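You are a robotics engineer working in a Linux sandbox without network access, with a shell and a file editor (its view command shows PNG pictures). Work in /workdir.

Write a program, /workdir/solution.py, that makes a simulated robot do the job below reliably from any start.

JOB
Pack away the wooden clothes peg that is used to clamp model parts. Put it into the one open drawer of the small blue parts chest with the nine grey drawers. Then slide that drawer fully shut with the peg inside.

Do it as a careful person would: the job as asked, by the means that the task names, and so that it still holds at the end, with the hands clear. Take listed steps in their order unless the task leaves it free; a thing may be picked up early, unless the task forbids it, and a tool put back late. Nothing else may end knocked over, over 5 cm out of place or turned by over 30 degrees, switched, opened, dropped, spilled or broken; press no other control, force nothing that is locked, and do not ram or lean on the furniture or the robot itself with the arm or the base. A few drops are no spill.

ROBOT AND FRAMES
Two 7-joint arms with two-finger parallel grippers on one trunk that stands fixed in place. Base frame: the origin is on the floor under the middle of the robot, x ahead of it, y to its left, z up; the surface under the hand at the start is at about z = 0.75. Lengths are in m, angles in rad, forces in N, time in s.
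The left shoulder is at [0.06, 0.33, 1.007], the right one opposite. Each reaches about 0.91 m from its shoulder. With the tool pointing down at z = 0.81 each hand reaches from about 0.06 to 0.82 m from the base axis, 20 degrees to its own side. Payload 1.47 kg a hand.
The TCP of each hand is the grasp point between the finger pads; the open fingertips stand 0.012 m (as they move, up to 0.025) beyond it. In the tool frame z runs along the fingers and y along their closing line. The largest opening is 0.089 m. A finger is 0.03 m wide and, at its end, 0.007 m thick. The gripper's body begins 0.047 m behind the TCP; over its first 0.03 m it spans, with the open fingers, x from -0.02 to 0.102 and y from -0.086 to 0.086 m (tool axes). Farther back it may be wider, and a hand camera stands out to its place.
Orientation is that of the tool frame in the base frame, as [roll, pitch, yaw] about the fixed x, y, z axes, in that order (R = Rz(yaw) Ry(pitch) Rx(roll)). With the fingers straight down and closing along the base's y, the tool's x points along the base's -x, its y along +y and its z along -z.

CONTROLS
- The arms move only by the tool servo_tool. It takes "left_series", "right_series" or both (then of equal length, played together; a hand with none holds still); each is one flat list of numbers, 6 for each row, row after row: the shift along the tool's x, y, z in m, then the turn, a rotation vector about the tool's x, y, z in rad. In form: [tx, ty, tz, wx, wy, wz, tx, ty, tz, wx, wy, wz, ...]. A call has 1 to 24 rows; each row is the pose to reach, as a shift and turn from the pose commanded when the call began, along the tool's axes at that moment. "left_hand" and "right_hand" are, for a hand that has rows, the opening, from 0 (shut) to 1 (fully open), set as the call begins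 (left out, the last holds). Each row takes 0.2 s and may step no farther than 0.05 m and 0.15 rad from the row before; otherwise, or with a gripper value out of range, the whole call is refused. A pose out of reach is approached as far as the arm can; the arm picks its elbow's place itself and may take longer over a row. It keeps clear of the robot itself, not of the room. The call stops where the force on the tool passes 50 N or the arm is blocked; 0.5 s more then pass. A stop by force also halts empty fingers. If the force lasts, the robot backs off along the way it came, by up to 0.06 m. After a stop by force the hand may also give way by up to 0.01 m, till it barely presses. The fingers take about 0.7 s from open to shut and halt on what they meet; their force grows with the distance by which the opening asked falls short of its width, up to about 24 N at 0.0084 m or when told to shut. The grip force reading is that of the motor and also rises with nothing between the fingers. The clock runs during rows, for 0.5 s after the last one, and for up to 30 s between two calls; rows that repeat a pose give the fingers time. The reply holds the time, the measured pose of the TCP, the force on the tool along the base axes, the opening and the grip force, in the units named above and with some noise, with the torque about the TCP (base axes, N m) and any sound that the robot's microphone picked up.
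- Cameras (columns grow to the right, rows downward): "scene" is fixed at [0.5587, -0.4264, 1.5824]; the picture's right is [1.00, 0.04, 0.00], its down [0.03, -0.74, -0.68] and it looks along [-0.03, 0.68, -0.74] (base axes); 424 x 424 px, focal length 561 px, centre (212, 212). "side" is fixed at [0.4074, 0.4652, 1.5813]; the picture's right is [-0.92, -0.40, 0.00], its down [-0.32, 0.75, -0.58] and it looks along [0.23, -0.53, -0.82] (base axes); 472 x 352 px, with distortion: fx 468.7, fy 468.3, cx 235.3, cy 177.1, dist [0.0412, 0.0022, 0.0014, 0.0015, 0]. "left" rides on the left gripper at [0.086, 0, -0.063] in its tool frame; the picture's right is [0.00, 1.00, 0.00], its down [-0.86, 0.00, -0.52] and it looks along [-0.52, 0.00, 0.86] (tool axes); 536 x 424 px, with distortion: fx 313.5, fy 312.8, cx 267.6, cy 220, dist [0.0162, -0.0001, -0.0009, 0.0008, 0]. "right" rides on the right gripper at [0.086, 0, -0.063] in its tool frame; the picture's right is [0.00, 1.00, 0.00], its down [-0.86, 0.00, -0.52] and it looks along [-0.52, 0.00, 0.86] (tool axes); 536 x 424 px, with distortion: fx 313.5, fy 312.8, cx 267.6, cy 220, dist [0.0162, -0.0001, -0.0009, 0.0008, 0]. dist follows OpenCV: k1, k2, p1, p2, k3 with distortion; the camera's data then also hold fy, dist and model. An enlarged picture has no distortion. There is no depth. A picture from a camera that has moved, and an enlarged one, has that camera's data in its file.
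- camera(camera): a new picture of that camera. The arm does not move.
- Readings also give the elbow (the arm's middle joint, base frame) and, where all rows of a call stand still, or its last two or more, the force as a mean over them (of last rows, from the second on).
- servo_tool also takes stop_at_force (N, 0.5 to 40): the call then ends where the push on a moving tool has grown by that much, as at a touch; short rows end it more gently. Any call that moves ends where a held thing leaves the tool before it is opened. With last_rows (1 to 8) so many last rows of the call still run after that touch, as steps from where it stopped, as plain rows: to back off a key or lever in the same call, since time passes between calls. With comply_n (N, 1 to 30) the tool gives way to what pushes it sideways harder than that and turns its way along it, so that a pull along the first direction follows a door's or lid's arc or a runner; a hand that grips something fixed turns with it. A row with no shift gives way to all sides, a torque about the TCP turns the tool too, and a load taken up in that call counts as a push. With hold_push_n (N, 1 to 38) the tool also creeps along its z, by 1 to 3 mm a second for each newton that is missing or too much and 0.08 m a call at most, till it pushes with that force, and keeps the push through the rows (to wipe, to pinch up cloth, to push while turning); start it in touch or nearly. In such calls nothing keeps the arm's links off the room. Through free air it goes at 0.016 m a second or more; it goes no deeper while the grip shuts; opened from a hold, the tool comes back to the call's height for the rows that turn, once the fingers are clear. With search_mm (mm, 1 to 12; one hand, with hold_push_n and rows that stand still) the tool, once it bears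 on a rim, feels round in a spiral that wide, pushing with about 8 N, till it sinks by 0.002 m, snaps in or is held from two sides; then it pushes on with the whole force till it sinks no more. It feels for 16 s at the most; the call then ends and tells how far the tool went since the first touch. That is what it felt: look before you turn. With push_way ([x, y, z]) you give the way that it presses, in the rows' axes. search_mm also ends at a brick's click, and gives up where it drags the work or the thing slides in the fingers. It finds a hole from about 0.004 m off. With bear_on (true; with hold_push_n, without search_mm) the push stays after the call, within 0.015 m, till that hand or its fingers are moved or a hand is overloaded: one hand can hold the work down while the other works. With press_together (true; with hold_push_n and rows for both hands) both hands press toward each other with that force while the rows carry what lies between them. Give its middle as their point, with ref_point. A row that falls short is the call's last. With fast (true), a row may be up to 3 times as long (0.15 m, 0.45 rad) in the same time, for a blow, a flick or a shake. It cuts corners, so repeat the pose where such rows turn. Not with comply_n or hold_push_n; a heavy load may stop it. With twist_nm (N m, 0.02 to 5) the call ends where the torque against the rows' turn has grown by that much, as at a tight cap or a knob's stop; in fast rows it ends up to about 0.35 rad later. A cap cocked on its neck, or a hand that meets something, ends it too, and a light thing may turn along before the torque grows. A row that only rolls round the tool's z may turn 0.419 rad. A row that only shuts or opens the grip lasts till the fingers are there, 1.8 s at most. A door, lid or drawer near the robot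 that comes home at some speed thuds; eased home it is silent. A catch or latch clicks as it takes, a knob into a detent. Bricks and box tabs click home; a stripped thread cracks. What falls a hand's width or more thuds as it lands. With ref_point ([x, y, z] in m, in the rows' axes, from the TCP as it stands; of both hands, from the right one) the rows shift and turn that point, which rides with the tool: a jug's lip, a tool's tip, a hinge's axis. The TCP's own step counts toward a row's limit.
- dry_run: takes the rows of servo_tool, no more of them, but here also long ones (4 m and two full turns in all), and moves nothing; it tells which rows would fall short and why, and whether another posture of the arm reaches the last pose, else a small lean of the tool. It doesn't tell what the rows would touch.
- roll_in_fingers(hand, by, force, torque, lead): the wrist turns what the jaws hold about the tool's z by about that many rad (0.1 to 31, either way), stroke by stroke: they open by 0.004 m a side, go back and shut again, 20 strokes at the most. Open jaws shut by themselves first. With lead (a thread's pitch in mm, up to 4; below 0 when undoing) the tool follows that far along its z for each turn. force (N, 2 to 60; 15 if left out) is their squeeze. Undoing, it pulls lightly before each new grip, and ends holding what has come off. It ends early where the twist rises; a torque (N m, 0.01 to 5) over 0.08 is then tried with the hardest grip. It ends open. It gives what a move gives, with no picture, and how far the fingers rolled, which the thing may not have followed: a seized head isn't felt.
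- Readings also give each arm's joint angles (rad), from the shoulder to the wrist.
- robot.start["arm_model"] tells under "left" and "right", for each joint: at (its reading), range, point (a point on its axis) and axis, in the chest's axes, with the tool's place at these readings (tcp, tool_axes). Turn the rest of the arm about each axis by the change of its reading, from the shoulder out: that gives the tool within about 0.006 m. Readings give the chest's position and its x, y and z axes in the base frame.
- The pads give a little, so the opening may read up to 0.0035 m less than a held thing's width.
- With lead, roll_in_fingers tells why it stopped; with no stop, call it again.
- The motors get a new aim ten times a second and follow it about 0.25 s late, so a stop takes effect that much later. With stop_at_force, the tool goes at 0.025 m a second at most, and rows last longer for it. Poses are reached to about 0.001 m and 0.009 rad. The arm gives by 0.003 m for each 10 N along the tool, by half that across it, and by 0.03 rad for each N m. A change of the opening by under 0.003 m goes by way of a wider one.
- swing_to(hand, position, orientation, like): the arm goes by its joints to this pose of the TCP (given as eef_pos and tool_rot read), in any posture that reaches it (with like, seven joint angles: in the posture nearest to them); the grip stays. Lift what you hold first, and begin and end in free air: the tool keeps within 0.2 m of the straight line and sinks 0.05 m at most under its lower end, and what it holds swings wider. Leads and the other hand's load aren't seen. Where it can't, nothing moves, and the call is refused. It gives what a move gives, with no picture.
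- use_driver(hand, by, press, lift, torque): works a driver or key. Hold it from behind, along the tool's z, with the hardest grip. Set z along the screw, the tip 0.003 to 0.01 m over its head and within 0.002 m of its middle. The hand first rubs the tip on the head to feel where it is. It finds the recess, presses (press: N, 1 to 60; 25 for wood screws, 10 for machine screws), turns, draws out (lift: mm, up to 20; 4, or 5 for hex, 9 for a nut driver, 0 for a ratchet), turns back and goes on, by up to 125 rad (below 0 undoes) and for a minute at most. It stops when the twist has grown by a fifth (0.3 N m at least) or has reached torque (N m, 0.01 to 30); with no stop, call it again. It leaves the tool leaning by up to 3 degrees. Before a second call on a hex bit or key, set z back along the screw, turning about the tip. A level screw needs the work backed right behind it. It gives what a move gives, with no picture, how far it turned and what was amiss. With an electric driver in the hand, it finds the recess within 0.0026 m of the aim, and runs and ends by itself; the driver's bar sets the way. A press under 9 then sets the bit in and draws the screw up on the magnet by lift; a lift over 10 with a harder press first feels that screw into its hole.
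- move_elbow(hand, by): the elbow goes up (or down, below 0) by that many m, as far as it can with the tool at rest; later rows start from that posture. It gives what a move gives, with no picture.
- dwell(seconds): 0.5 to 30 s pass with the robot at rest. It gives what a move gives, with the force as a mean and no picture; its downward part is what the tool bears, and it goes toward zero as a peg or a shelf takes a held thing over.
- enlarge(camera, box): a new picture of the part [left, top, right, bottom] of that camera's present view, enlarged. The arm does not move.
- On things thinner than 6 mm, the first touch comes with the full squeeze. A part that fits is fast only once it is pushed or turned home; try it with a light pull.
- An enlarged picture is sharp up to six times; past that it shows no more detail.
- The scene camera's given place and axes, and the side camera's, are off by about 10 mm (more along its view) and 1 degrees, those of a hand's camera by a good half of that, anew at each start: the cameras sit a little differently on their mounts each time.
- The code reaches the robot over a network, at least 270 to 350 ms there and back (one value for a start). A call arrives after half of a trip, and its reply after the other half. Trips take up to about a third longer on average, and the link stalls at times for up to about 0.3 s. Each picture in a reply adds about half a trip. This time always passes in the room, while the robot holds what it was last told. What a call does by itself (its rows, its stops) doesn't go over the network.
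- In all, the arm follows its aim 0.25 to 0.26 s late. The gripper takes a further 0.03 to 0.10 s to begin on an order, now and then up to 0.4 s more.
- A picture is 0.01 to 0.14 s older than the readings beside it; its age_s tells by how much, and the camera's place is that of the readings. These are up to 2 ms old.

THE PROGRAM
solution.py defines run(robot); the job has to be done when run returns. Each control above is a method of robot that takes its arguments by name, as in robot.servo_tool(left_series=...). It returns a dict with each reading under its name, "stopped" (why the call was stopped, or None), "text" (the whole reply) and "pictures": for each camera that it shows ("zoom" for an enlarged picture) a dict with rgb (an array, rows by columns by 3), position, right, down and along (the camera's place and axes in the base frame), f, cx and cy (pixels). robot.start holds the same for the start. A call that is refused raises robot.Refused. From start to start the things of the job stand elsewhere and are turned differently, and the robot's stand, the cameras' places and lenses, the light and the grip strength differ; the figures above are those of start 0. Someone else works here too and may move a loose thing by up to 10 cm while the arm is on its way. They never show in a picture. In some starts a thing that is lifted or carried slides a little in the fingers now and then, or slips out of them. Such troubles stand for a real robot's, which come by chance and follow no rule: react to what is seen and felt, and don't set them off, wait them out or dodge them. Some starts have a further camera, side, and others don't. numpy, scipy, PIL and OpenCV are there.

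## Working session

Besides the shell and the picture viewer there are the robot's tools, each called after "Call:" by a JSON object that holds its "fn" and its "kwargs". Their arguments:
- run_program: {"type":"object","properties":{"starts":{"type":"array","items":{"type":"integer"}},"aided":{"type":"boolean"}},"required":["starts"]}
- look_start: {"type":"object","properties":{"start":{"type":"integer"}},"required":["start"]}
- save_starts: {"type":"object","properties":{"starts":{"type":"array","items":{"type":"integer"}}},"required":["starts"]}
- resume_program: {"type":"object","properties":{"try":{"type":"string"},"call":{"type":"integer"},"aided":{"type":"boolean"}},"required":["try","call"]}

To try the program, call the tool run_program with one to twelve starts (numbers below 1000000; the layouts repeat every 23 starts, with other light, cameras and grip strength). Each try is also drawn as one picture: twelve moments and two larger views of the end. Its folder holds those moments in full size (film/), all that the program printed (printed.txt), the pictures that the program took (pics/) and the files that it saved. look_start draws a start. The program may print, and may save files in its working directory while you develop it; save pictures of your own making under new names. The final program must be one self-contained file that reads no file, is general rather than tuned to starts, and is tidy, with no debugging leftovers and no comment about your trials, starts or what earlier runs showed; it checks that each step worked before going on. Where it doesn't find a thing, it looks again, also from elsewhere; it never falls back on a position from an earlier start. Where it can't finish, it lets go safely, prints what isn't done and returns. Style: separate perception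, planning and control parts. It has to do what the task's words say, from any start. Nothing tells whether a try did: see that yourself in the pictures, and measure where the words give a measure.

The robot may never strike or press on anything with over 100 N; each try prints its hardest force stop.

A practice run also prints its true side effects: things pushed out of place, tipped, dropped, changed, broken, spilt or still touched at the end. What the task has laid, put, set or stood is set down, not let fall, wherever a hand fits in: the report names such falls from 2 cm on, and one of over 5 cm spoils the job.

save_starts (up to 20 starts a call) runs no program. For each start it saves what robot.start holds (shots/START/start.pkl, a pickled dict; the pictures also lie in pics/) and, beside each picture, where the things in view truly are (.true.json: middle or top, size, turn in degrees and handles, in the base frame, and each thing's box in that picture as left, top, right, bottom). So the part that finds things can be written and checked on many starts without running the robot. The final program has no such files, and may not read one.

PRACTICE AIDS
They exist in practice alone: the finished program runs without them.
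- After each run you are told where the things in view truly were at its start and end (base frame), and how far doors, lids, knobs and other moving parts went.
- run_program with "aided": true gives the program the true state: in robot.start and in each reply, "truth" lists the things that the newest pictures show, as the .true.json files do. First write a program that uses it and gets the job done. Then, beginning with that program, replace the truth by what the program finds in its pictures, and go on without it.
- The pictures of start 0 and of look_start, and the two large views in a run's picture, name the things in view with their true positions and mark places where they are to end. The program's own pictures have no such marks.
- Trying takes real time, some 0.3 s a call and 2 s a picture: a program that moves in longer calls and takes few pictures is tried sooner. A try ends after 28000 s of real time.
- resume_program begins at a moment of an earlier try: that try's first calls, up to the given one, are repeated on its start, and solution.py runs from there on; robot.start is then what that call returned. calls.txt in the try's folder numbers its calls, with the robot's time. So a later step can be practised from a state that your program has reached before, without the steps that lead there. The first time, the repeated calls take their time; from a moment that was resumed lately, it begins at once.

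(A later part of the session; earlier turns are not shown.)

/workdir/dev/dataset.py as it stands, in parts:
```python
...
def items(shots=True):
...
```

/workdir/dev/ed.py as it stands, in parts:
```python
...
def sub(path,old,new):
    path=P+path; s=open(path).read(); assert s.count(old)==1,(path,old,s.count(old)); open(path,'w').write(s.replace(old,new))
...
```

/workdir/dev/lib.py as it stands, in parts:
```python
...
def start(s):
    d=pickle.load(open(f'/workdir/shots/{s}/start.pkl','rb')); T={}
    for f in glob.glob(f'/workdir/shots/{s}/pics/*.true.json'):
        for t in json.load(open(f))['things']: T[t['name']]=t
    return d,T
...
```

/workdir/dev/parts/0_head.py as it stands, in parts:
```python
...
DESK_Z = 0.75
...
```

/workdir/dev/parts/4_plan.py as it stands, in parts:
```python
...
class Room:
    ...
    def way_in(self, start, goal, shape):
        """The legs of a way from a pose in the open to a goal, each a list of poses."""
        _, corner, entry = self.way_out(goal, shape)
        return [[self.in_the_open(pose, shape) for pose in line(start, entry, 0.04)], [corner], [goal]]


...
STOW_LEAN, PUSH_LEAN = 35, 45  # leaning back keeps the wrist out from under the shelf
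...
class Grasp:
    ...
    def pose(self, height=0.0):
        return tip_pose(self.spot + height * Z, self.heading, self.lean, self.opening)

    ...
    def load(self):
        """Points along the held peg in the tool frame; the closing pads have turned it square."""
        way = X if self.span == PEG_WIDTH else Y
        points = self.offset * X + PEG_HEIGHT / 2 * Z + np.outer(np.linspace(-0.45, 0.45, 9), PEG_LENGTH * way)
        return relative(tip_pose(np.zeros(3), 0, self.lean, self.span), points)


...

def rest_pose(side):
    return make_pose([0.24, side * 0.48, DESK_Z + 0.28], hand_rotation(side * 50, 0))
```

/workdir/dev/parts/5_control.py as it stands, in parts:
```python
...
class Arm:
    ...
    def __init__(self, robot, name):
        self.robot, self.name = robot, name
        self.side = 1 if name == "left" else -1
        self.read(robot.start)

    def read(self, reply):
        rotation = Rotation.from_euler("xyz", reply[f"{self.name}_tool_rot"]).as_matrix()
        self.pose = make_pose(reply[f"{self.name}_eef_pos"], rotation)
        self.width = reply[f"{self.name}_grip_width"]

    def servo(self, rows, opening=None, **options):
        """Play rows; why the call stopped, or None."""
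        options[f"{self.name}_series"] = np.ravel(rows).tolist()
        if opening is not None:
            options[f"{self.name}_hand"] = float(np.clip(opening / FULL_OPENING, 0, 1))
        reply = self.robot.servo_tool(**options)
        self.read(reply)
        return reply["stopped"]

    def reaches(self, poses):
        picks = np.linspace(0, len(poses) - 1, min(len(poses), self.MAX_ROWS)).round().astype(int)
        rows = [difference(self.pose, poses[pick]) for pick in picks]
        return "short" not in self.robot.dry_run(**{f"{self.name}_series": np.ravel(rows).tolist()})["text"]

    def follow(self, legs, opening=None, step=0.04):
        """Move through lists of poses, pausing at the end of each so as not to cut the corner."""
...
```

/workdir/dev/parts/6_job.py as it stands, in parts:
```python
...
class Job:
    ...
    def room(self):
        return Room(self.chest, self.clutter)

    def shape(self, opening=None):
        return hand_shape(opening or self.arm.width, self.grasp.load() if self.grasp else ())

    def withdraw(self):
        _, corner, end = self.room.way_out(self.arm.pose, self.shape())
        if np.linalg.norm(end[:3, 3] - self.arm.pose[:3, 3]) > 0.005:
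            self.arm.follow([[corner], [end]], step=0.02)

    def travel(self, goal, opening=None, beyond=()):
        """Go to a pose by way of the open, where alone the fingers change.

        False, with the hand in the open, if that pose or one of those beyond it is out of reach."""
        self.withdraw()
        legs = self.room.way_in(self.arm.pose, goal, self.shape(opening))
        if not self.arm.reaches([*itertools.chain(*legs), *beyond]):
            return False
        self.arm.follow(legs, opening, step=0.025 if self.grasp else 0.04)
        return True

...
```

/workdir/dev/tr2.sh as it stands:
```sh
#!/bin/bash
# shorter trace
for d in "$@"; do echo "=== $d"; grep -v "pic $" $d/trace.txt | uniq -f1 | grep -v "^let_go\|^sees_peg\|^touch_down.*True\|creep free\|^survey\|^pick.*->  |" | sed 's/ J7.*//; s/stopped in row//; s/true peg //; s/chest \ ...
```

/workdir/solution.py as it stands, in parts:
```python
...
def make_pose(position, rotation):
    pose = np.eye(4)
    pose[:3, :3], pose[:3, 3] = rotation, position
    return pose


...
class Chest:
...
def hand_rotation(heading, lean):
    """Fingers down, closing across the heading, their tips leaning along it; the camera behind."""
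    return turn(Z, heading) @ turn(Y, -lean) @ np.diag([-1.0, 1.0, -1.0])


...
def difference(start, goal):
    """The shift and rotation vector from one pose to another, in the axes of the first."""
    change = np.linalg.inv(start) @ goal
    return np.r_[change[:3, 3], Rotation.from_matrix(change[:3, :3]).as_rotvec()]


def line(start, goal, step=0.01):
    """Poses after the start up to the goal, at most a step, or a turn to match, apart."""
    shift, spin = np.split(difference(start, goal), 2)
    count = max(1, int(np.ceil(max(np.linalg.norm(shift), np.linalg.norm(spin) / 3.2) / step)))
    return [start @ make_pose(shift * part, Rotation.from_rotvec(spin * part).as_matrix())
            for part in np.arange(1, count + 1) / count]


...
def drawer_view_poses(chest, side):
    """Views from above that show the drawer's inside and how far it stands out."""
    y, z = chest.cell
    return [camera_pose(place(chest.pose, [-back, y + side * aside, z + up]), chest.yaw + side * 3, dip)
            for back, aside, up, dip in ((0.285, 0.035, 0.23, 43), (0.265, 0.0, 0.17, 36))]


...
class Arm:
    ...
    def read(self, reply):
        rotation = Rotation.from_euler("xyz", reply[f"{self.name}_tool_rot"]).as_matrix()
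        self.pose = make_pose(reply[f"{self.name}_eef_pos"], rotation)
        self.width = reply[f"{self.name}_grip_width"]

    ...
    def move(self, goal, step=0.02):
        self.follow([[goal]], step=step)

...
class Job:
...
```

View /workdir/runs/019_start8/film.png

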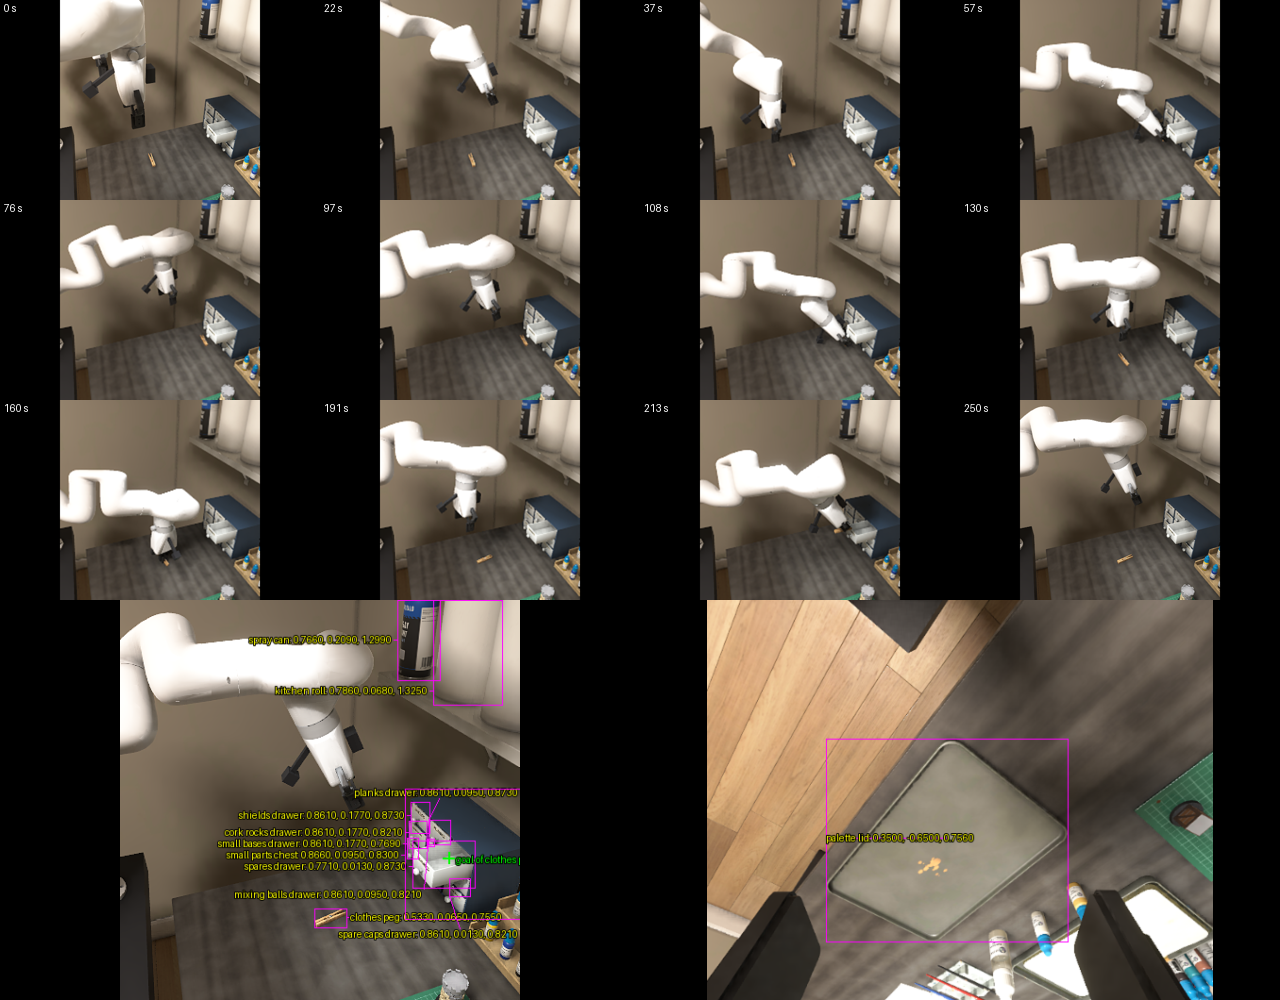

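```bash
cd /workdir; head -c 1500 runs/019_start8/calls.txt; echo; sed -n '128,146p' runs/019_start8/calls.txt | cut -c1-400; python3 - <<'E'
import pickle
s=pickle.load(open('shots/8/start.pkl','rb'))
for j in s['arm_model']['left']['joints'] if 'joints' in s['arm_model']['left'] else [s['arm_model']['left']]: print(j)
print({k:v for k,v in s.items() if k not in('pictures','arm_model','text')})
E
ls dev
```

```text
1 9.9 s servo_tool
2 10.3 s dry_run
3 12.8 s servo_tool
4 13.1 s camera
5 13.6 s dry_run
6 16.1 s servo_tool
7 16.4 s camera
8 16.9 s dry_run
9 19.1 s servo_tool
10 19.4 s camera
11 20.0 s dry_run
12 22.1 s servo_tool
13 22.4 s camera
14 26.1 s dry_run
15 28.3 s servo_tool
16 28.6 s camera
17 29.1 s dry_run
18 30.4 s servo_tool
19 30.7 s camera
20 31.2 s dry_run
21 32.7 s servo_tool
22 33.0 s camera
23 37.1 s dry_run
24 40.2 s servo_tool
25 40.5 s camera
26 42.3 s servo_tool
27 43.5 s servo_tool
28 48.1 s servo_tool
29 49.3 s servo_tool
30 51.5 s servo_tool
31 53.4 s servo_tool
32 53.7 s dry_run
33 57.1 s servo_tool
34 58.5 s servo_tool
35 59.8 s servo_tool
36 63.6 s servo_tool
37 65.6 s servo_tool
38 67.4 s servo_tool
39 70.6 s servo_tool
40 71.0 s dry_run
41 73.4 s servo_tool
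42 73.7 s camera
43 74.3 s dry_run
44 75.7 s servo_tool
45 76.0 s camera
46 76.6 s dry_run
47 78.0 s servo_tool
48 78.3 s camera
49 83.7 s dry_run
50 85.3 s servo_tool
51 85.7 s camera
52 86.2 s dry_run
53 87.6 s servo_tool
54 87.9 s camera
55 88.5 s dry_run
56 89.9 s servo_tool
57 90.2 s camera
58 96.4 s dry_run
59 100.1 s servo_tool
60 100.4 s camera
61 102.1 s servo_tool
62 106.5 s servo_tool
63 107.7 s servo_tool
64 109.7 s servo_tool
65 111.5 s servo_tool
66 111.9 s dry_run
67 114.7 s servo_tool
68 116.2 s servo_tool
69 117.4 s servo_tool
70 121.3 s servo_tool
71 123.4 s servo_tool
72 125.0 s servo_tool
73 126.9 s servo_tool
74 127.3 s dry_run
75 129.7 s servo_tool
76 130.0 s camera
77 130.5 s dry
128 206.1 s dry_run
129 208.5 s servo_tool
130 208.8 s camera
131 211.2 s servo_tool
132 212.2 s servo_tool
133 213.2 s servo_tool
134 213.6 s dry_run
135 216.5 s servo_tool
136 217.9 s servo_tool
137 221.9 s servo_tool
138 224.2 s servo_tool
139 226.0 s servo_tool
140 228.0 s servo_tool
141 228.4 s dry_run
142 228.7 s dry_run
143 229.1 s dry_run
144 229.4 s dry_run
145 231.9 s servo_tool
146 232.2 s camera
{'at': [1.16728, -0.61191, -0.45291, 1.99474, -0.25639, 1.70536, -2.38866], 'range': [[-3.05433, 3.05433], [-2.02458, 2.05949], [-3.05433, 3.05433], [-0.05236, 3.15905], [-3.05433, 3.05433], [-1.65806, 3.10669], [-3.05433, 3.05433]], 'point': [[0.06, 0.33, 0.0], [0.06, 0.33, 0.0], [-0.0061, 0.4848, 0.2398], [0.0302, 0.4583, 0.267], [0.284, 0.2474, 0.3872], [0.284, 0.2474, 0.3872], [0.3394, 0.1954, 0.2902]], 'axis': [[0.0, 0.0, -1.0], [0.9197, 0.3926, 0.0], [0.2255, -0.5283, -0.8186], [0.6863, 0.6825, -0.2514], [-0.7231, 0.6777, -0.1341], [0.6839, 0.7296, -0.0001], [0.0002, 0.0, 1.0]], 'slides': [False, False, False, False, False, False, False], 'tcp': [0.3394, 0.1954, 0.1404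], 'tool_axes': [[-1.0, 0.0, 0.0002], [0.0, 1.0, 0.0], [-0.0002, 0.0, -1.0]]}
{'stopped': None, 'clock': 0.0, 'left_eef_pos': [0.3393, 0.1954, 1.1474], 'left_tool_rot': [-3.141, 0.0, 3.142], 'left_contact_force': [-0.8, -0.2, -0.4], 'left_wrist_torque': [0.01, 0.01, -0.02], 'left_grip_width': 0.0887, 'left_finger_force': 0.0, 'left_joint angles': [1.168, -0.613, -0.454, 1.995, -0.257, 1.705, -2.389], 'left_elbow': [0.0284, 0.4575, 1.2738], 'right_eef_pos': [0.3761, -0.1083, 1.141], 'right_tool_rot': [-3.142, 0.0, -3.141], 'right_contact_force': [0.3, -0.2, -0.2], 'right_wrist_torque': [0.0, 0.01, 0.05], 'right_grip_width': 0.089, 'right_finger_force': 0.0, 'right_joint angles': [0.922, -0.291, -0.25, 1.831, -0.072, 1.595, -2.463], 'right_elbow': [0.0485, -0.3639, 1.3001], 'chest position': [-0.0001, -0.0, 1.0069], 'chest axes': [[1.0, 0.0, 0.0], [0.0, 1.0, 0.0], [0.0, 0.0, 1.0]]}
a.png
allclutter.npy
b.png
build.sh
cal007.pkl
cover.pkl
cover.py
dataset.py
ed.py
evalpeg.py
exp2.py
exp3.py
exp4.py
exp5.py
exp6.py
exp7.py
exp8.py
explore_lib.py
feat.pkl
feat.py
feat2.py
geo.py
hard.py
inw.py
last_trace_solution.py
lib.py
m0.npy
m_left.png
m_right.png
m_scene.png
m_side.png
mkhard.py
mkset.py
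mont.py
parts
patch.py
sabotage.py
show.py
showpeg.py
summ.py
t.py
tr.sh
tr2.sh
trace.py
```

```bash
cd /workdir; cat > dev/probe.py <<'E'

def run(robot):
    s=robot.start
    print({k:v for k,v in s.items() if k.startswith('left')})
    job=Job(robot); arm=job.arms[0]
    job.chest=Chest(np.array([0.801,0.0946,0.75]),0.0,(-0.082,0.131),0.09); job.arm=arm
    def dry(poses):
        rows=[difference(arm.pose,p) for p in poses]
        print(robot.dry_run(left_series=np.ravel(rows).tolist())['text'][:500])
    goal=drawer_view_poses(job.chest,1)[0]
    dry(line(arm.pose,goal,0.04))
    for k in range(3):
        r=robot.move_elbow(hand='left',by=0.1); print(r['text'][:200], r['left_joint angles'], r['left_elbow']); arm.read(r)
        dry(line(arm.pose,goal,0.04))
E
cp solution.py dev/keep_solution.py; cat dev/parts/[0-8]*.py dev/probe.py > solution.py
```

```text
(no output)
```

Call:
{"fn": "resume_program", "kwargs": {"try": "019_start8", "call": 140, "aided": true}}

```text
start 8: the program ran to its end; ended at 228 s after 7 calls; force stops 0; side effects: none; picture: runs/020_start8/film.png
truly, at the start (base frame, m): clothes peg middle [0.479, 0.08, 0.755], turned -93.0 degrees; spares drawer middle [0.771, 0.013, 0.873], slid to 0.09 (shut 0.0, open 0.09); model altar middle [0.565, -0.21, 0.766], turned -118.0 degrees; spray can middle [0.766, 0.209, 1.299], turned -102.0 degrees
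truly, at the end (base frame, m): clothes peg middle [0.532, 0.065, 0.755], turned -170.0 degrees; spares drawer middle [0.771, 0.013, 0.873], slid to 0.09 (shut 0.0, open 0.09); model altar middle [0.565, -0.21, 0.766], turned -118.0 degrees; model tower middle [0.655, -0.195, 0.788], turned -90.0 degrees; mixing ball tin middle [0.832, 0.095, 0.819], turned -90.0 degrees; palette lid middle [0.35, -0.65, 0.756], turned -90.0 degrees; bottle cap middle [0.813, -0.096, 0.814], turned -74.0 degrees; planks drawer middle [0.861, 0.095, 0.873], slid to 0.0 (shut 0.0, open 0.09); mixing balls drawer middle [0.861, 0.095, 0.821], slid to 0.0 (shut 0.0, open 0.09); sun yellow paint bottle middle [0.813, -0.096, 0.79], turned -74.0 degrees; spare caps drawer middle [0.861, 0.013, 0.821], slid to 0.0 (shut 0.0, open 0.09); large bases drawer middle [0.861, 0.095, 0.769], slid to 0.0 (shut 0.0, open 0.09); shields drawer middle [0.861, 0.177, 0.873], slid to 0.0 (shut 0.0, open 0.09); square bases drawer middle [0.861, 0.013, 0.769], slid to 0.0 (shut 0.0, open 0.09); small parts chest middle [0.866, 0.095, 0.83], turned -90.0 degrees; cork rocks drawer middle [0.861, 0.177, 0.821], slid to 0.0 (shut 0.0, open 0.09)
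truly, parts that move: spares drawer slides from 0 (shut) to 90 (open) mm: 90 at the start, 90 to 90 on the way, 90 at the end; planks drawer slides from 0 (shut) to 90 (open) mm: 0 at the start, 0 to 0 on the way, 0 at the end; shields drawer slides from 0 (shut) to 90 (open) mm: 0 at the start, 0 to 0 on the way, 0 at the end; mixing balls drawer slides from 0 (shut) to 90 (open) mm: 0 at the start, 0 to 0 on the way, 0 at the end; cork rocks drawer slides from 0 (shut) to 90 (open) mm: 0 at the start, 0 to 0 on the way, 0 at the end; spare caps drawer slides from 0 (shut) to 90 (open) mm: 0 at the start, 0 to 0 on the way, 0 at the end; large bases drawer slides from 0 (shut) to 90 (open) mm: 0 at the start, 0 to 0 on the way, 0 at the end; small bases drawer slides from 0 (shut) to 90 (open) mm: 0 at the start, 0 to 0 on the way, 0 at the end
{'left_eef_pos': [0.5154, 0.0629, 0.8784], 'left_tool_rot': [-3.138, 0.616, -2.972], 'left_contact_force': [-0.1, 1.1, -0.1], 'left_wrist_torque': [0.03, 0.0, 0.04], 'left_grip_width': 0.0343, 'left_finger_force': 0.1, 'left_joint angles': [1.63, 0.88, -1.349, 1.808, -2.395, -0.648, 0.281], 'left_elbow': [0.097, 0.0921, 1.1847], "left joints allow a turn about the tool's z of": [3.84, -3.142]}
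left hand would fall short: row 5, 6 (row 5: the arm is stretched; short by 0.024 m and 0.035 rad; another posture of the arm reaches the last pose)
clock: 224.9
left_eef_pos: [0.5152, 0.0631, 0.8782]
left_tool_rot: [-3.137, 0.616, -2.972]
left_contact_force: [0.3, -0.2, -0.4]
left_wrist_torque: [-0.04, 0.0, 0.02]
left_grip_width: 0.0343
left_fing [1.541, 0.728, -1.112, 1.761, -2.8, -0.572, 0.623] [0.1131, 0.119, 1.2113]
left hand would fall short: row 5, 6 (row 5: the arm is stretched; short by 0.024 m and 0.035 rad; another posture of the arm reaches the last pose)
clock: 226.5
left_eef_pos: [0.5152, 0.0632, 0.8781]
left_tool_rot: [-3.137, 0.616, -2.972]
left_contact_force: [-0.3, -0.2, 0.6]
left_wrist_torque: [-0.01, 0.0, 0.01]
left_grip_width: 0.0343
left_fing [1.504, 0.688, -1.026, 1.752, -2.937, -0.562, 0.744] [0.12, 0.1271, 1.2153]
left hand would fall short: row 5, 6 (row 5: the arm is stretched; short by 0.024 m and 0.035 rad; another posture of the arm reaches the last pose)
clock: 227.9
left_eef_pos: [0.5152, 0.0632, 0.8781]
left_tool_rot: [-3.138, 0.616, -2.972]
left_contact_force: [0.3, -0.5, -0.7]
left_wrist_torque: [-0.02, 0.0, 0.02]
left_grip_width: 0.0343
left_fing [1.504, 0.688, -1.026, 1.752, -2.936, -0.562, 0.744] [0.1168, 0.1259, 1.2167]
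left hand would fall short: row 5, 6 (row 5: the arm is stretched; short by 0.024 m and 0.035 rad; another posture of the arm reaches the last pose)
```

```bash
cd /workdir; for d in runs/0{09,10,11,12,17,18,19}_start*; do [ -f $d/trace.txt ] && echo "$d $(grep -o '| [lr] tcp.*J7 [-0-9.]* elz [0-9.]*' $d/trace.txt | awk '{printf "%s%s/%s ", $2, $(NF-2), $NF}' | cut -c1-230)"; done; sed -n '1,/SETUP DONE/p' runs/019_start8/trace.txt | cut -c1-160
```

```text
runs/010_start0 
runs/010_start22 
runs/011_start10 l-2.09/1.22 
runs/011_start17 l-1.69/1.14 l-1.67/1.12 l-1.67/1.15 l-2.46/1.17 
runs/011_start4 l-1.50/1.12 l-1.50/1.12 l-1.49/1.17 l-1.23/1.05 l-1.22/1.06 l-1.22/1.06 l-2.51/1.20 
runs/011_start9 r-1.16/1.04 r-1.16/1.04 r-1.20/1.13 r-2.78/1.22 r-2.78/1.22 r-2.68/1.25 r-2.61/1.22 r-2.59/1.20 r-2.58/1.22 r-2.53/1.11 
runs/012_start1 l-2.37/1.23 l-2.35/1.20 l-2.35/1.23 l-2.53/1.19 
runs/012_start10 l-0.57/1.30 l-0.45/1.29 l-0.56/1.30 l-1.91/1.25 l-1.91/1.25 l-1.48/1.23 l-1.41/1.21 l-1.46/1.23 l-2.14/1.18 l-1.93/1.24 l-2.06/1.20 l-2.00/1.17 l-2.05/1.20 l-2.22/1.16 
runs/012_start12 l-0.86/1.30 l-0.86/1.30 l-1.11/1.30 l-1.01/1.28 l-0.92/1.27 l-1.00/1.28 l-2.35/1.21 
runs/012_start15 r-0.61/1.28 r-0.59/1.27 r-0.62/1.27 r-1.19/1.28 r-1.19/1.28 r-0.69/1.26 r-0.68/1.25 r-0.71/1.25 r-1.98/1.26 r-1.98/1.26 r-1.28/1.24 r-1.28/1.24 r-1.43/1.26 r-1.27/1.24 r-1.22/1.22 r-1.28/1.24 r-2.00/1.26 r-2.00/1.26 r-1.40/1.23 r-
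runs/012_start19 l-0.69/1.30 l-0.61/1.29 l-0.70/1.30 l-2.33/1.19 
runs/012_start2 r-0.87/1.22 r-0.85/1.21 r-0.87/1.22 r-2.61/1.15 
runs/012_start21 r-1.44/1.05 r-1.46/1.04 r-1.46/1.05 r-2.67/1.20 
runs/012_start3 l-0.83/1.30 l-0.62/1.30 l-0.82/1.30 l-2.25/1.21 
runs/012_start5 l-0.63/1.30 l-0.63/1.30 l-0.81/1.31 l-0.72/1.30 l-0.64/1.29 l-0.72/1.30 l-2.39/1.21 
runs/012_start6 l-1.61/1.24 l-1.61/1.24 l-1.94/1.28 l0.15/1.12 l0.17/1.13 l0.14/1.12 l-2.14/1.18 
runs/017_start1 l-2.86/1.30 l-2.36/1.23 l-2.36/1.23 l-2.46/1.25 l-1.75/1.19 l-1.75/1.17 l-1.75/1.19 l-2.25/1.27 l-1.59/1.18 l-1.56/1.16 l-1.58/1.18 l-0.99/1.22 l-1.29/1.28 l-1.54/1.26 l-1.51/1.23 l-1.55/1.26 l-2.28/1.27 
runs/017_start15 r-3.00/1.28 r-0.54/1.26 r-0.54/1.26 r-0.58/1.28 r-0.34/1.26 r-0.32/1.26 r-0.33/1.27 r-2.10/1.26 r-1.72/1.22 r-1.69/1.19 r-1.71/1.21 r-2.02/1.26 r-1.69/1.22 r-1.66/1.20 r-1.67/1.22 r-2.02/1.26 r-2.02/1.26 r-1.68/1.22 r-1.65/1.20 r-
runs/017_start19 l-2.88/1.30 l-0.70/1.30 l-0.62/1.29 l-0.69/1.30 l-0.85/1.31 l-0.60/1.28 l-0.55/1.28 l-0.61/1.29 l-2.11/1.27 l-0.96/1.16 l-0.94/1.15 l-0.98/1.16 l-2.10/1.27 
runs/017_start2 r-3.05/1.26 r-0.86/1.22 r-0.86/1.22 r-0.90/1.24 r-1.07/1.22 r-1.04/1.21 r-1.06/1.23 r-2.41/1.25 r-2.39/1.25 
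runs/017_start21 r-2.98/1.28 r-1.44/1.04 r-1.44/1.04 r-1.45/1.05 r-2.40/1.27 r-1.05/1.26 r-1.05/1.26 r-1.22/1.28 r-1.04/1.26 r-0.99/1.24 r-1.04/1.26 r-1.93/1.27 r-1.35/1.24 r-1.28/1.22 r-1.34/1.24 r-2.21/1.20 r-1.98/1.27 
runs/017_start3 l-2.85/1.30 l-0.83/1.30 l-0.61/1.30 l-0.82/1.30 l-2.09/1.28 l-2.04/1.28 
runs/018_start19 
runs/019_start11 l-2.75/1.26 l-0.93/1.28 l-0.83/1.29 l-0.67/1.09 l-2.62/1.27 l-2.89/1.20 l-2.88/1.17 l-2.87/1.20 l-2.31/1.19 l-2.34/1.23 l-2.27/1.23 l-2.26/1.21 l-2.25/1.23 l-2.72/1.18 l-2.54/1.25 
runs/019_start13 l-2.60/1.27 l-0.85/1.24 l-0.91/1.26 l-1.68/1.14 l-2.49/1.27 l-2.41/1.28 l-2.51/1.27 l-1.70/1.17 l-1.71/1.14 l-1.70/1.17 l-0.82/1.25 l-1.23/1.29 l-2.58/1.27 l-0.73/1.16 l-0.72/1.15 l-0.72/1.16 l-2.42/1.20 l-2.15/1.26 
runs/019_start14 l-2.85/1.30 
runs/019_start16 r-2.95/1.28 r-0.78/1.26 r-0.83/1.27 r-0.73/1.21 r-0.79/1.24 r-0.73/1.23 r-0.71/1.22 r-0.73/1.22 r-2.26/1.18 r-2.00/1.25 
runs/019_start20 l-2.64/1.27 l-0.66/1.25 l-0.71/1.27 l-0.44/1.25 l-0.45/1.25 l-1.84/1.17 l-1.73/1.24 l-1.67/1.16 l-1.68/1.18 l-1.81/1.14 l-2.48/1.27 l-2.34/1.27 l-2.48/1.27 l-2.12/1.17 l-2.09/1.14 l-2.11/1.17 l-1.16/1.25 l-1.48/1.29 l-2.55/1.27 l-
runs/019_start7 r-3.06/1.24 r-1.28/1.20 r-1.28/1.22 r-1.52/1.12 r-1.51/1.19 r-2.73/1.20 r-2.72/1.18 r-2.72/1.20 r-2.50/1.12 r-2.24/1.23 
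runs/019_start8 l-2.85/1.30 l-0.54/1.27 l-0.71/1.28 l-0.70/1.10 l-1.02/1.23 l-0.09/1.17 l-0.78/1.13 l-0.77/1.10 l-0.78/1.13 l-0.07/1.12 l0.04/1.14 l1.69/1.08 l1.67/1.07 l1.68/1.09 l0.19/1.09 l0.27/1.11 l0.32/1.17 l0.29/1.16 l0.31/1.17 l0.38/1.09 
     #4 pic true peg [0.479, 0.08, 0.755] -93.0 tilt 0
     #7 pic true peg [0.479, 0.08, 0.755] -93.0 tilt 0
     #10 pic true peg [0.479, 0.08, 0.755] -93.0 tilt 0
     #13 pic true peg [0.479, 0.08, 0.755] -93.0 tilt 0
survey_chest() #1-13 t=22 ->  | l chest [0.8012, 0.0947, 0.7489] -0.1 pull 0.0905
let_go() #13-13 t=22 ->  | l tcp [0.5817, 0.1262, 1.0285] w 0.0887 J7 -2.85 elz 1.30
     #16 pic true peg [0.479, 0.08, 0.755] -93.0 tilt 0
     #19 pic true peg [0.479, 0.08, 0.755] -93.0 tilt 0
     #22 pic true peg [0.479, 0.08, 0.755] -93.0 tilt 0
examine(Peg([0.4711, 0.0802],87)) #13-22 t=33 -> Peg([0.4788, 0.0797],87) | l 
     #25 pic true peg [0.479, 0.08, 0.755] -93.0 tilt 0
     #28 creep STOP to [0.4823, 0.0808, 0.7691]
touch_down() #25-28 t=48 -> True | l tcp [0.4823, 0.0808, 0.7691] w 0.0887 J7 -0.54 elz 1.27
pick() #24-31 t=53 ->  | l tcp [0.4647, 0.0807, 0.8008] w 0.0720 J7 -0.71 elz 1.28
     #36 creep STOP to [0.752, 0.1141, 0.7744]
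touch_down() #33-36 t=64 -> True | l tcp [0.752, 0.1141, 0.7744] w 0.0720 J7 -0.70 elz 1.10
SETUP DONE
```

```bash
cd /workdir; cat > dev/probe.py <<'E'

def run(robot):
    s=robot.start
    job=Job(robot); arm=job.arms[0]
    job.chest=Chest(np.array([0.801,0.0946,0.75]),0.0,(-0.082,0.131),0.09); job.arm=arm
    home=[1.168, -0.613, -0.454, 1.995, -0.257, 1.705, -2.389]
    def dry(poses):
        rows=[difference(arm.pose,p) for p in poses]
        print(robot.dry_run(left_series=np.ravel(rows).tolist())['text'][:500])
    goal=drawer_view_poses(job.chest,1)[0]
    P=make_pose([0.45,0.2,1.0],hand_rotation(10,35))
    arm.move(P,0.04)
    r=robot.dwell(seconds=0.5); print(r['left_joint angles'], r['left_elbow'], r['left_eef_pos'])
    try:
        r=robot.swing_to(hand='left',position=P[:3,3].tolist(),orientation=Rotation.from_matrix(P[:3,:3]).as_euler('xyz').tolist(),like=home)
        print(r['text']); arm.read(r)
    except robot.Refused as e: print('refused',e)
    dry(line(arm.pose,goal,0.04))
E
cat dev/parts/[0-8]*.py dev/probe.py > solution.py
```

```text
(no output)
```

Call:
{"fn": "resume_program", "kwargs": {"try": "019_start8", "call": 140, "aided": true}}

```text
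start 8: the program ran to its end; ended at 230 s after 4 calls; force stops 0; side effects: none; picture: runs/021_start8/film.png
truly, at the start (base frame, m): clothes peg middle [0.479, 0.08, 0.755], turned -93.0 degrees; spares drawer middle [0.771, 0.013, 0.873], slid to 0.09 (shut 0.0, open 0.09); model altar middle [0.565, -0.21, 0.766], turned -118.0 degrees; spray can middle [0.766, 0.209, 1.299], turned -102.0 degrees
truly, at the end (base frame, m): clothes peg middle [0.532, 0.065, 0.755], turned -170.0 degrees; spares drawer middle [0.771, 0.013, 0.873], slid to 0.09 (shut 0.0, open 0.09); palette lid middle [0.35, -0.65, 0.756], turned -90.0 degrees; bottle cap middle [0.545, -0.565, 0.808], turned -82.0 degrees; light flesh paint bottle middle [0.545, -0.565, 0.784], turned -82.0 degrees; bottle cap middle [0.55, -0.645, 0.808], turned -75.0 degrees; model crate middle [0.55, -0.385, 0.767], turned -78.0 degrees; model barrel middle [0.528, -0.312, 0.77], turned -90.0 degrees; spray can middle [0.766, 0.209, 1.299], turned -102.0 degrees; bottle cap middle [0.535, -0.725, 0.84], turned -96.0 degrees; shields drawer middle [0.861, 0.177, 0.873], slid to 0.0 (shut 0.0, open 0.09); ivory white paint bottle middle [0.55, -0.645, 0.784], turned -75.0 degrees; planks drawer middle [0.861, 0.095, 0.873], slid to 0.0 (shut 0.0, open 0.09); cork rocks drawer middle [0.861, 0.177, 0.821], slid to 0.0 (shut 0.0, open 0.09)
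truly, parts that move: spares drawer slides from 0 (shut) to 90 (open) mm: 90 at the start, 90 to 90 on the way, 90 at the end; planks drawer slides from 0 (shut) to 90 (open) mm: 0 at the start, 0 to 0 on the way, 0 at the end; mixing balls drawer slides from 0 (shut) to 90 (open) mm: 0 at the start, 0 to 0 on the way, 0 at the end; spare caps drawer slides from 0 (shut) to 90 (open) mm: 0 at the start, 0 to 0 on the way, 0 at the end; large bases drawer slides from 0 (shut) to 90 (open) mm: 0 at the start, 0 to 0 on the way, 0 at the end; shields drawer slides from 0 (shut) to 90 (open) mm: 0 at the start, 0 to 0 on the way, 0 at the end; square bases drawer slides from 0 (shut) to 90 (open) mm: 0 at the start, 0 to 0 on the way, 0 at the end; cork rocks drawer slides from 0 (shut) to 90 (open) mm: 0 at the start, 0 to 0 on the way, 0 at the end
[2.14, 0.572, -2.007, 2.121, -2.698, -0.717, 0.141] [0.0218, 0.1859, 1.2657] [0.4516, 0.2003, 1.001]
clock: 229.8
left_eef_pos: [0.4498, 0.1997, 0.9997]
left_tool_rot: [3.142, 0.615, -2.969]
left_contact_force: [-0.2, 0.0, 1.0]
left_wrist_torque: [-0.04, 0.0, -0.01]
left_grip_width: 0.0339
left_finger_force: 0.0
left_joint angles: [0.834, -0.572, -0.354, 2.611, -0.874, 0.745, -1.918]
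left_elbow: [-0.0071, 0.429, 1.2828]
right_eef_pos: [0.2387, -0.4813, 1.0287]
right_tool_rot: [3.141, 0.002, 2.267]
right_contact_force: [0.4, 0.3, 0.1]
right_wrist_torque: [-0.04, 0.03, -0.04]
right_grip_width: 0.089
right_finger_force: 0.0
right_joint angles: [0.312, -1.15, -0.579, 2.508, -0.529, 1.693, -2.286]
right_elbow: [-0.1714, -0.4321, 1.1635]
chest position: [0.0, 0.0001, 1.0069]
chest axes: [[1.0, 0.0001, -0.0001], [-0.0001, 1.0, -0.0001], [0.0001, 0.0001, 1.0]]
every row is in reach
```

```bash
cd /workdir/dev; python3 - <<'E'
from ed import *
sub('parts/4_plan.py','''def rest_pose(side):''','''def swing_pose(side):
    """High over the middle of the desk, where the wrist has room to swing."""
    return make_pose([0.45, side * 0.2, DESK_Z + 0.25], hand_rotation(side * 10, STOW_LEAN))


def rest_pose(side):''')
sub('parts/5_control.py','''        self.read(robot.start)

''','''        self.read(robot.start)
        self.home_joints = self.joints

''')
sub('parts/5_control.py','''        self.width = reply[f"{self.name}_grip_width"]
''','''        self.width = reply[f"{self.name}_grip_width"]
        self.joints = list(reply[f"{self.name}_joint angles"])

    @property
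    def wrist_turned_over(self):
        """Whether the wrist bends the other way than at home, which shortens the reach."""
        return self.joints[5] * self.home_joints[5] < 0

    def swing_to_home_posture(self):
        """Bring the joints as near to home as they come with the hand in this pose."""
        orientation = Rotation.from_matrix(self.pose[:3, :3]).as_euler("xyz")
        with contextlib.suppress(self.robot.Refused):
            self.read(self.robot.swing_to(hand=self.name, position=self.pose[:3, 3].tolist(),
                                          orientation=orientation.tolist(), like=self.home_joints))
''')
sub('parts/6_job.py','''        self.withdraw()
        legs = self.room.way_in(self.arm.pose, goal, self.shape(opening))
''','''        self.withdraw()
        if self.arm.wrist_turned_over:
            self.arm.follow(self.room.way_in(self.arm.pose, swing_pose(self.arm.side), self.shape()), step=0.025)
            self.arm.swing_to_home_posture()
        legs = self.room.way_in(self.arm.pose, goal, self.shape(opening))
''')
E
cat ed.py | head -20; cd ..; for s in 13 20 7 11 16; do dev/tr2.sh runs/019_start$s | sed -n '1p;/SETUP DONE/,$p' | grep -v "pic true\|creep STOP"; done
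```

```text
P='/workdir/dev/parts/'
def sub(path,old,new):
    path=P+path; s=open(path).read(); assert s.count(old)==1,(path,old,s.count(old)); open(path,'w').write(s.replace(old,new))
def between(path,a,b,new):
    path=P+path; s=open(path).read(); i=s.index(a); j=s.index(b,i) if b else len(s); open(path,'w').write(s[:i]+new+s[j:])
=== runs/019_start13
SETUP DONE
     #81 pic [0.738, 0.015, 0.755] -90.0 tilt 0
examine(Peg([0.6911, 0.0551],0)) #78-87 t=153 -> Peg([0.7377, 0.0145],90) | l 
     #90 pic [0.738, 0.015, 0.755] -90.0 tilt 0
examine(Peg([0.7377, 0.0145],90)) #87-96 t=165 -> Peg([0.7377, 0.0146],90) | l 
     #107 pic [0.738, 0.015, 0.755] -90.0 tilt 0
inspect_drawer() #103-107 t=187 ->  | l 0.8009, 0.0957, 0.7492] 0.2 pull 0.0215
slide_drawer(0.02) #96-107 t=187 ->  | l 
     #110 pic [0.738, 0.015, 0.755] -90.0 tilt 0
examine(Peg([0.7377, 0.0146],90)) #107-116 t=196 -> Peg([0.739, 0.0145],90) | l 
approach() #116-118 t=204 -> Grasp(h0 l42 o0.089 s0.072 off0.000) | l tcp [0.7246, 0.0158, 0.8029] w 0.0886
     #119 pic [0.738, 0.015, 0.755] -90.0 tilt 0
put_on_desk() #124-131 t=230 ->  | l 
     #135 pic [0.526, 0.063, 0.755] -80.0 tilt 0
examine(Peg([0.531, 0.0648],10)) #132-141 t=240 -> Peg([0.5259, 0.0631],100) | l 
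     #153 pic [0.526, 0.063, 0.755] -80.0 tilt 0
inspect_drawer() #149-153 t=267 ->  | l 0.8003, 0.0962, 0.7491] -0.2 pull 0.0895
slide_drawer(0.089) #141-153 t=267 ->  | l 
     #156 pic [0.526, 0.063, 0.755] -80.0 tilt 0
examine(Peg([0.5259, 0.0631],100)) #153-162 t=276 -> Peg([0.526, 0.0634],100) | l 
approach() #162-164 t=287 -> Grasp(h100 l35 o0.034 s0.012 off0.000) | l tcp [0.5271, 0.0481, 0.8128] w 0.0343
     #165 pic [0.526, 0.063, 0.755] -80.0 tilt 0
     #173 pic [0.625, 0.015, 0.915] 179.0 tilt 2 in tool [0.014, 0.0004, 0.0201]
put_in_drawer() #170-178 t=321 ->  | l tcp [0.7549, 0.0138, 0.9507] w 0.0218
     #182 pic [0.756, 0.015, 0.868] -180.0 tilt 0
inspect_drawer() #179-182 t=326 ->  | l 0.8, 0.0961, 0.7497] -0.2 pull 0.0890
     #185 pic [0.756, 0.015, 0.868] -180.0 tilt 0
     #196 pic [0.846, 0.015, 0.868] -180.0 tilt 0
inspect_drawer() #192-196 t=351 ->  | l 0.8008, 0.0957, 0.7494] 0.1 pull 0.0010
slide_drawer(0.0) #185-196 t=351 ->  | l 
=== runs/019_start20
SETUP DONE
     #101 pic [0.738, 0.017, 0.755] 10.0 tilt 0
examine(Peg([0.6907, 0.0565],0)) #98-107 t=186 -> Peg([0.7388, 0.0168],10) | l 
     #110 pic [0.738, 0.017, 0.755] 10.0 tilt 0
examine(Peg([0.7388, 0.0168],10)) #107-116 t=200 -> Peg([0.7385, 0.0173],10) | l 
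     #125 pic [0.738, 0.017, 0.755] 10.0 tilt 0
inspect_drawer() #121-125 t=221 ->  | l 0.8004, 0.0958, 0.7484] -0.0 pull 0.0195
slide_drawer(0.02) #116-125 t=221 ->  | l 
     #128 pic [0.738, 0.017, 0.755] 10.0 tilt 0
examine(Peg([0.7385, 0.0173],10)) #125-134 t=229 -> Peg([0.74, 0.0181],10) | l 
approach() #134-136 t=239 -> Grasp(h-5 l35 o0.045 s0.012 off0.000) | l tcp [0.7264, 0.0213, 0.8119] w 0.0451
     #137 pic [0.738, 0.017, 0.755] 10.0 tilt 0
put_on_desk() #143-150 t=267 ->  | l 
     #154 pic [0.529, 0.065, 0.755] 10.0 tilt 0
examine(Peg([0.5304, 0.066],10)) #151-160 t=276 -> Peg([0.5288, 0.0656],10) | l 
     #173 pic [0.529, 0.065, 0.755] 10.0 tilt 0
inspect_drawer() #169-173 t=305 ->  | l 0.7996, 0.0961, 0.749] -0.3 pull 0.0890
slide_drawer(0.089) #160-173 t=305 ->  | l 
     #176 pic [0.529, 0.065, 0.755] 10.0 tilt 0
examine(Peg([0.5288, 0.0656],10)) #173-182 t=314 -> Peg([0.5285, 0.0652],10) | l 
approach() #182-184 t=324 -> Grasp(h10 l35 o0.034 s0.012 off0.000) | l tcp [0.5145, 0.0632, 0.8154] w 0.0347
     #185 pic [0.529, 0.065, 0.755] 10.0 tilt 0
     #193 heard: thud
put_in_drawer() #191-193 t=340 -> EXC the peg slipped out of the fingers | l tcp [0.624, 0.0138, 0.9403] w 0.0002
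     #196 pic [0.626, 0.014, 0.755] -11.0 tilt 0
examine(Peg([0.624, 0.0138],0)) #193-202 t=347 -> Peg([0.6251, 0.0157],169) | l 
approach() #202-204 t=358 -> Grasp(h-11 l35 o0.034 s0.012 off0.000) | l tcp [0.6083, 0.0204, 0.8138] w 0.0342
     #205 pic [0.626, 0.014, 0.755] -11.0 tilt 0
     #215 pic [0.626, 0.016, 0.914] -1.0 tilt 1 in tool [0.0137, 0.0001, 0.0219]
put_in_drawer() #212-221 t=392 ->  | l tcp [0.7554, 0.0142, 0.9504] w 0.0222
     #225 pic [0.754, 0.013, 0.868] 0.0 tilt 0
inspect_drawer() #222-225 t=397 ->  | l 0.7996, 0.096, 0.7491] -0.3 pull 0.0885
     #228 pic [0.754, 0.013, 0.868] 0.0 tilt 0
     #238 pic [0.844, 0.013, 0.868] 0.0 tilt 0
inspect_drawer() #234-238 t=422 ->  | l 0.8002, 0.0962, 0.7488] -0.1 pull 0.0000
slide_drawer(0.0) #228-238 t=422 ->  | l 
=== runs/019_start7
SETUP DONE
     #54 pic [0.717, -0.071, 0.755] -130.0 tilt 0
examine(Peg([0.6697, -0.035],0)) #51-60 t=96 -> Peg([0.7163, -0.0721],49) | r 
approach() #60-62 t=105 -> Grasp(h19 l35 o0.048 s0.012 off0.000) | r tcp [0.7027, -0.0764, 0.8114] w 0.0482
     #63 pic [0.717, -0.071, 0.755] -130.0 tilt 0
     #72 pic [0.674, 0.014, 0.915] 179.0 tilt 1 in tool [0.0156, 0.0001, 0.0208]
put_in_drawer() #69-78 t=138 ->  | r tcp [0.804, 0.0126, 0.9502] w 0.0220
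     #82 pic [0.803, 0.011, 0.868] 179.0 tilt 0
inspect_drawer() #79-82 t=142 ->  | r 0.8489, 0.0947, 0.7502] -0.3 pull 0.0895
     #85 pic [0.803, 0.011, 0.868] 179.0 tilt 0
     #96 pic [0.893, 0.011, 0.868] 179.0 tilt 0
inspect_drawer() #92-96 t=168 ->  | r 0.8498, 0.0946, 0.7502] -0.3 pull 0.0000
slide_drawer(0.0) #85-96 t=168 ->  | r 
=== runs/019_start11
SETUP DONE
     #80 pic [0.711, 0.045, 0.755] -50.0 tilt 0
examine(Peg([0.6519, 0.0954],0)) #77-86 t=155 -> Peg([0.7125, 0.0439],130) | l 
approach() #86-88 t=167 -> Grasp(h-20 l42 o0.059 s0.012 off0.014) | l tcp [0.6867, 0.0608, 0.8077] w 0.0589
     #89 pic [0.711, 0.045, 0.755] -50.0 tilt 0
put_on_desk() #94-100 t=192 ->  | l 
     #104 pic [0.542, 0.068, 0.755] 10.0 tilt 0
examine(Peg([0.5308, 0.0659],10)) #101-110 t=201 -> Peg([0.5431, 0.0675],11) | l 
approach() #110-112 t=211 -> Grasp(h11 l35 o0.034 s0.012 off0.000) | l tcp [0.5279, 0.0661, 0.8132] w 0.0341
     #113 pic [0.542, 0.068, 0.755] 10.0 tilt 0
     #121 pic [0.627, 0.014, 0.916] 0.0 tilt 0 in tool [0.0142, -0.0003, 0.0205]
put_in_drawer() #118-126 t=242 ->  | l tcp [0.7558, 0.0149, 0.9511] w 0.0220
     #130 pic [0.756, 0.013, 0.868] 0.0 tilt 0
inspect_drawer() #127-130 t=246 ->  | l 0.8007, 0.0955, 0.7499] -0.2 pull 0.0900
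     #133 pic [0.756, 0.013, 0.868] 0.0 tilt 0
     #143 pic [0.846, 0.013, 0.868] 0.0 tilt 0
inspect_drawer() #139-143 t=270 ->  | l 0.8004, 0.0952, 0.7499] -0.0 pull 0.0005
slide_drawer(0.0) #133-143 t=270 ->  | l 
=== runs/019_start16
SETUP DONE
     #42 pic [0.522, -0.146, 0.757] -90.0 tilt 4
examine(Peg([0.4704, -0.1057],0)) #39-48 t=80 -> Peg([0.5266, -0.1467],93) | r 
approach() #48-50 t=90 -> Grasp(h-87 l35 o0.034 s0.012 off0.000) | r tcp [0.527, -0.13, 0.8144] w 0.0336
     #51 pic [0.522, -0.146, 0.757] -90.0 tilt 4
     #60 pic [0.626, 0.011, 0.92] 0.0 tilt 3 in tool [0.0137, -0.0002, 0.0174]
put_in_drawer() #57-65 t=125 ->  | r tcp [0.7566, 0.0126, 0.9513] w 0.0217
     #69 pic [0.755, 0.012, 0.868] 0.0 tilt 0
inspect_drawer() #66-69 t=130 ->  | r 0.8, 0.0948, 0.7506] -0.4 pull 0.0885
     #72 pic [0.755, 0.012, 0.868] 0.0 tilt 0
     #83 pic [0.872, 0.001, 0.868] -1.0 tilt 0
inspect_drawer() #79-83 t=157 ->  | r 0.8004, 0.0947, 0.7507] -0.1 pull -0.0005
slide_drawer(0.0) #72-83 t=157 ->  | r Traceback (most recent call last):
  File "<stdin>", line 2, in <module>
  File "/workdir/dev/ed.py", line 3, in sub
    path=P+path; s=open(path).read(); assert s.count(old)==1,(path,old,s.count(old)); open(path,'w').write(s.replace(old,new))
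                   ~~~~^^^^^^
FileNotFoundError: [Errno 2] No such file or directory: '/workdir/dev/parts/parts/4_plan.py'
```

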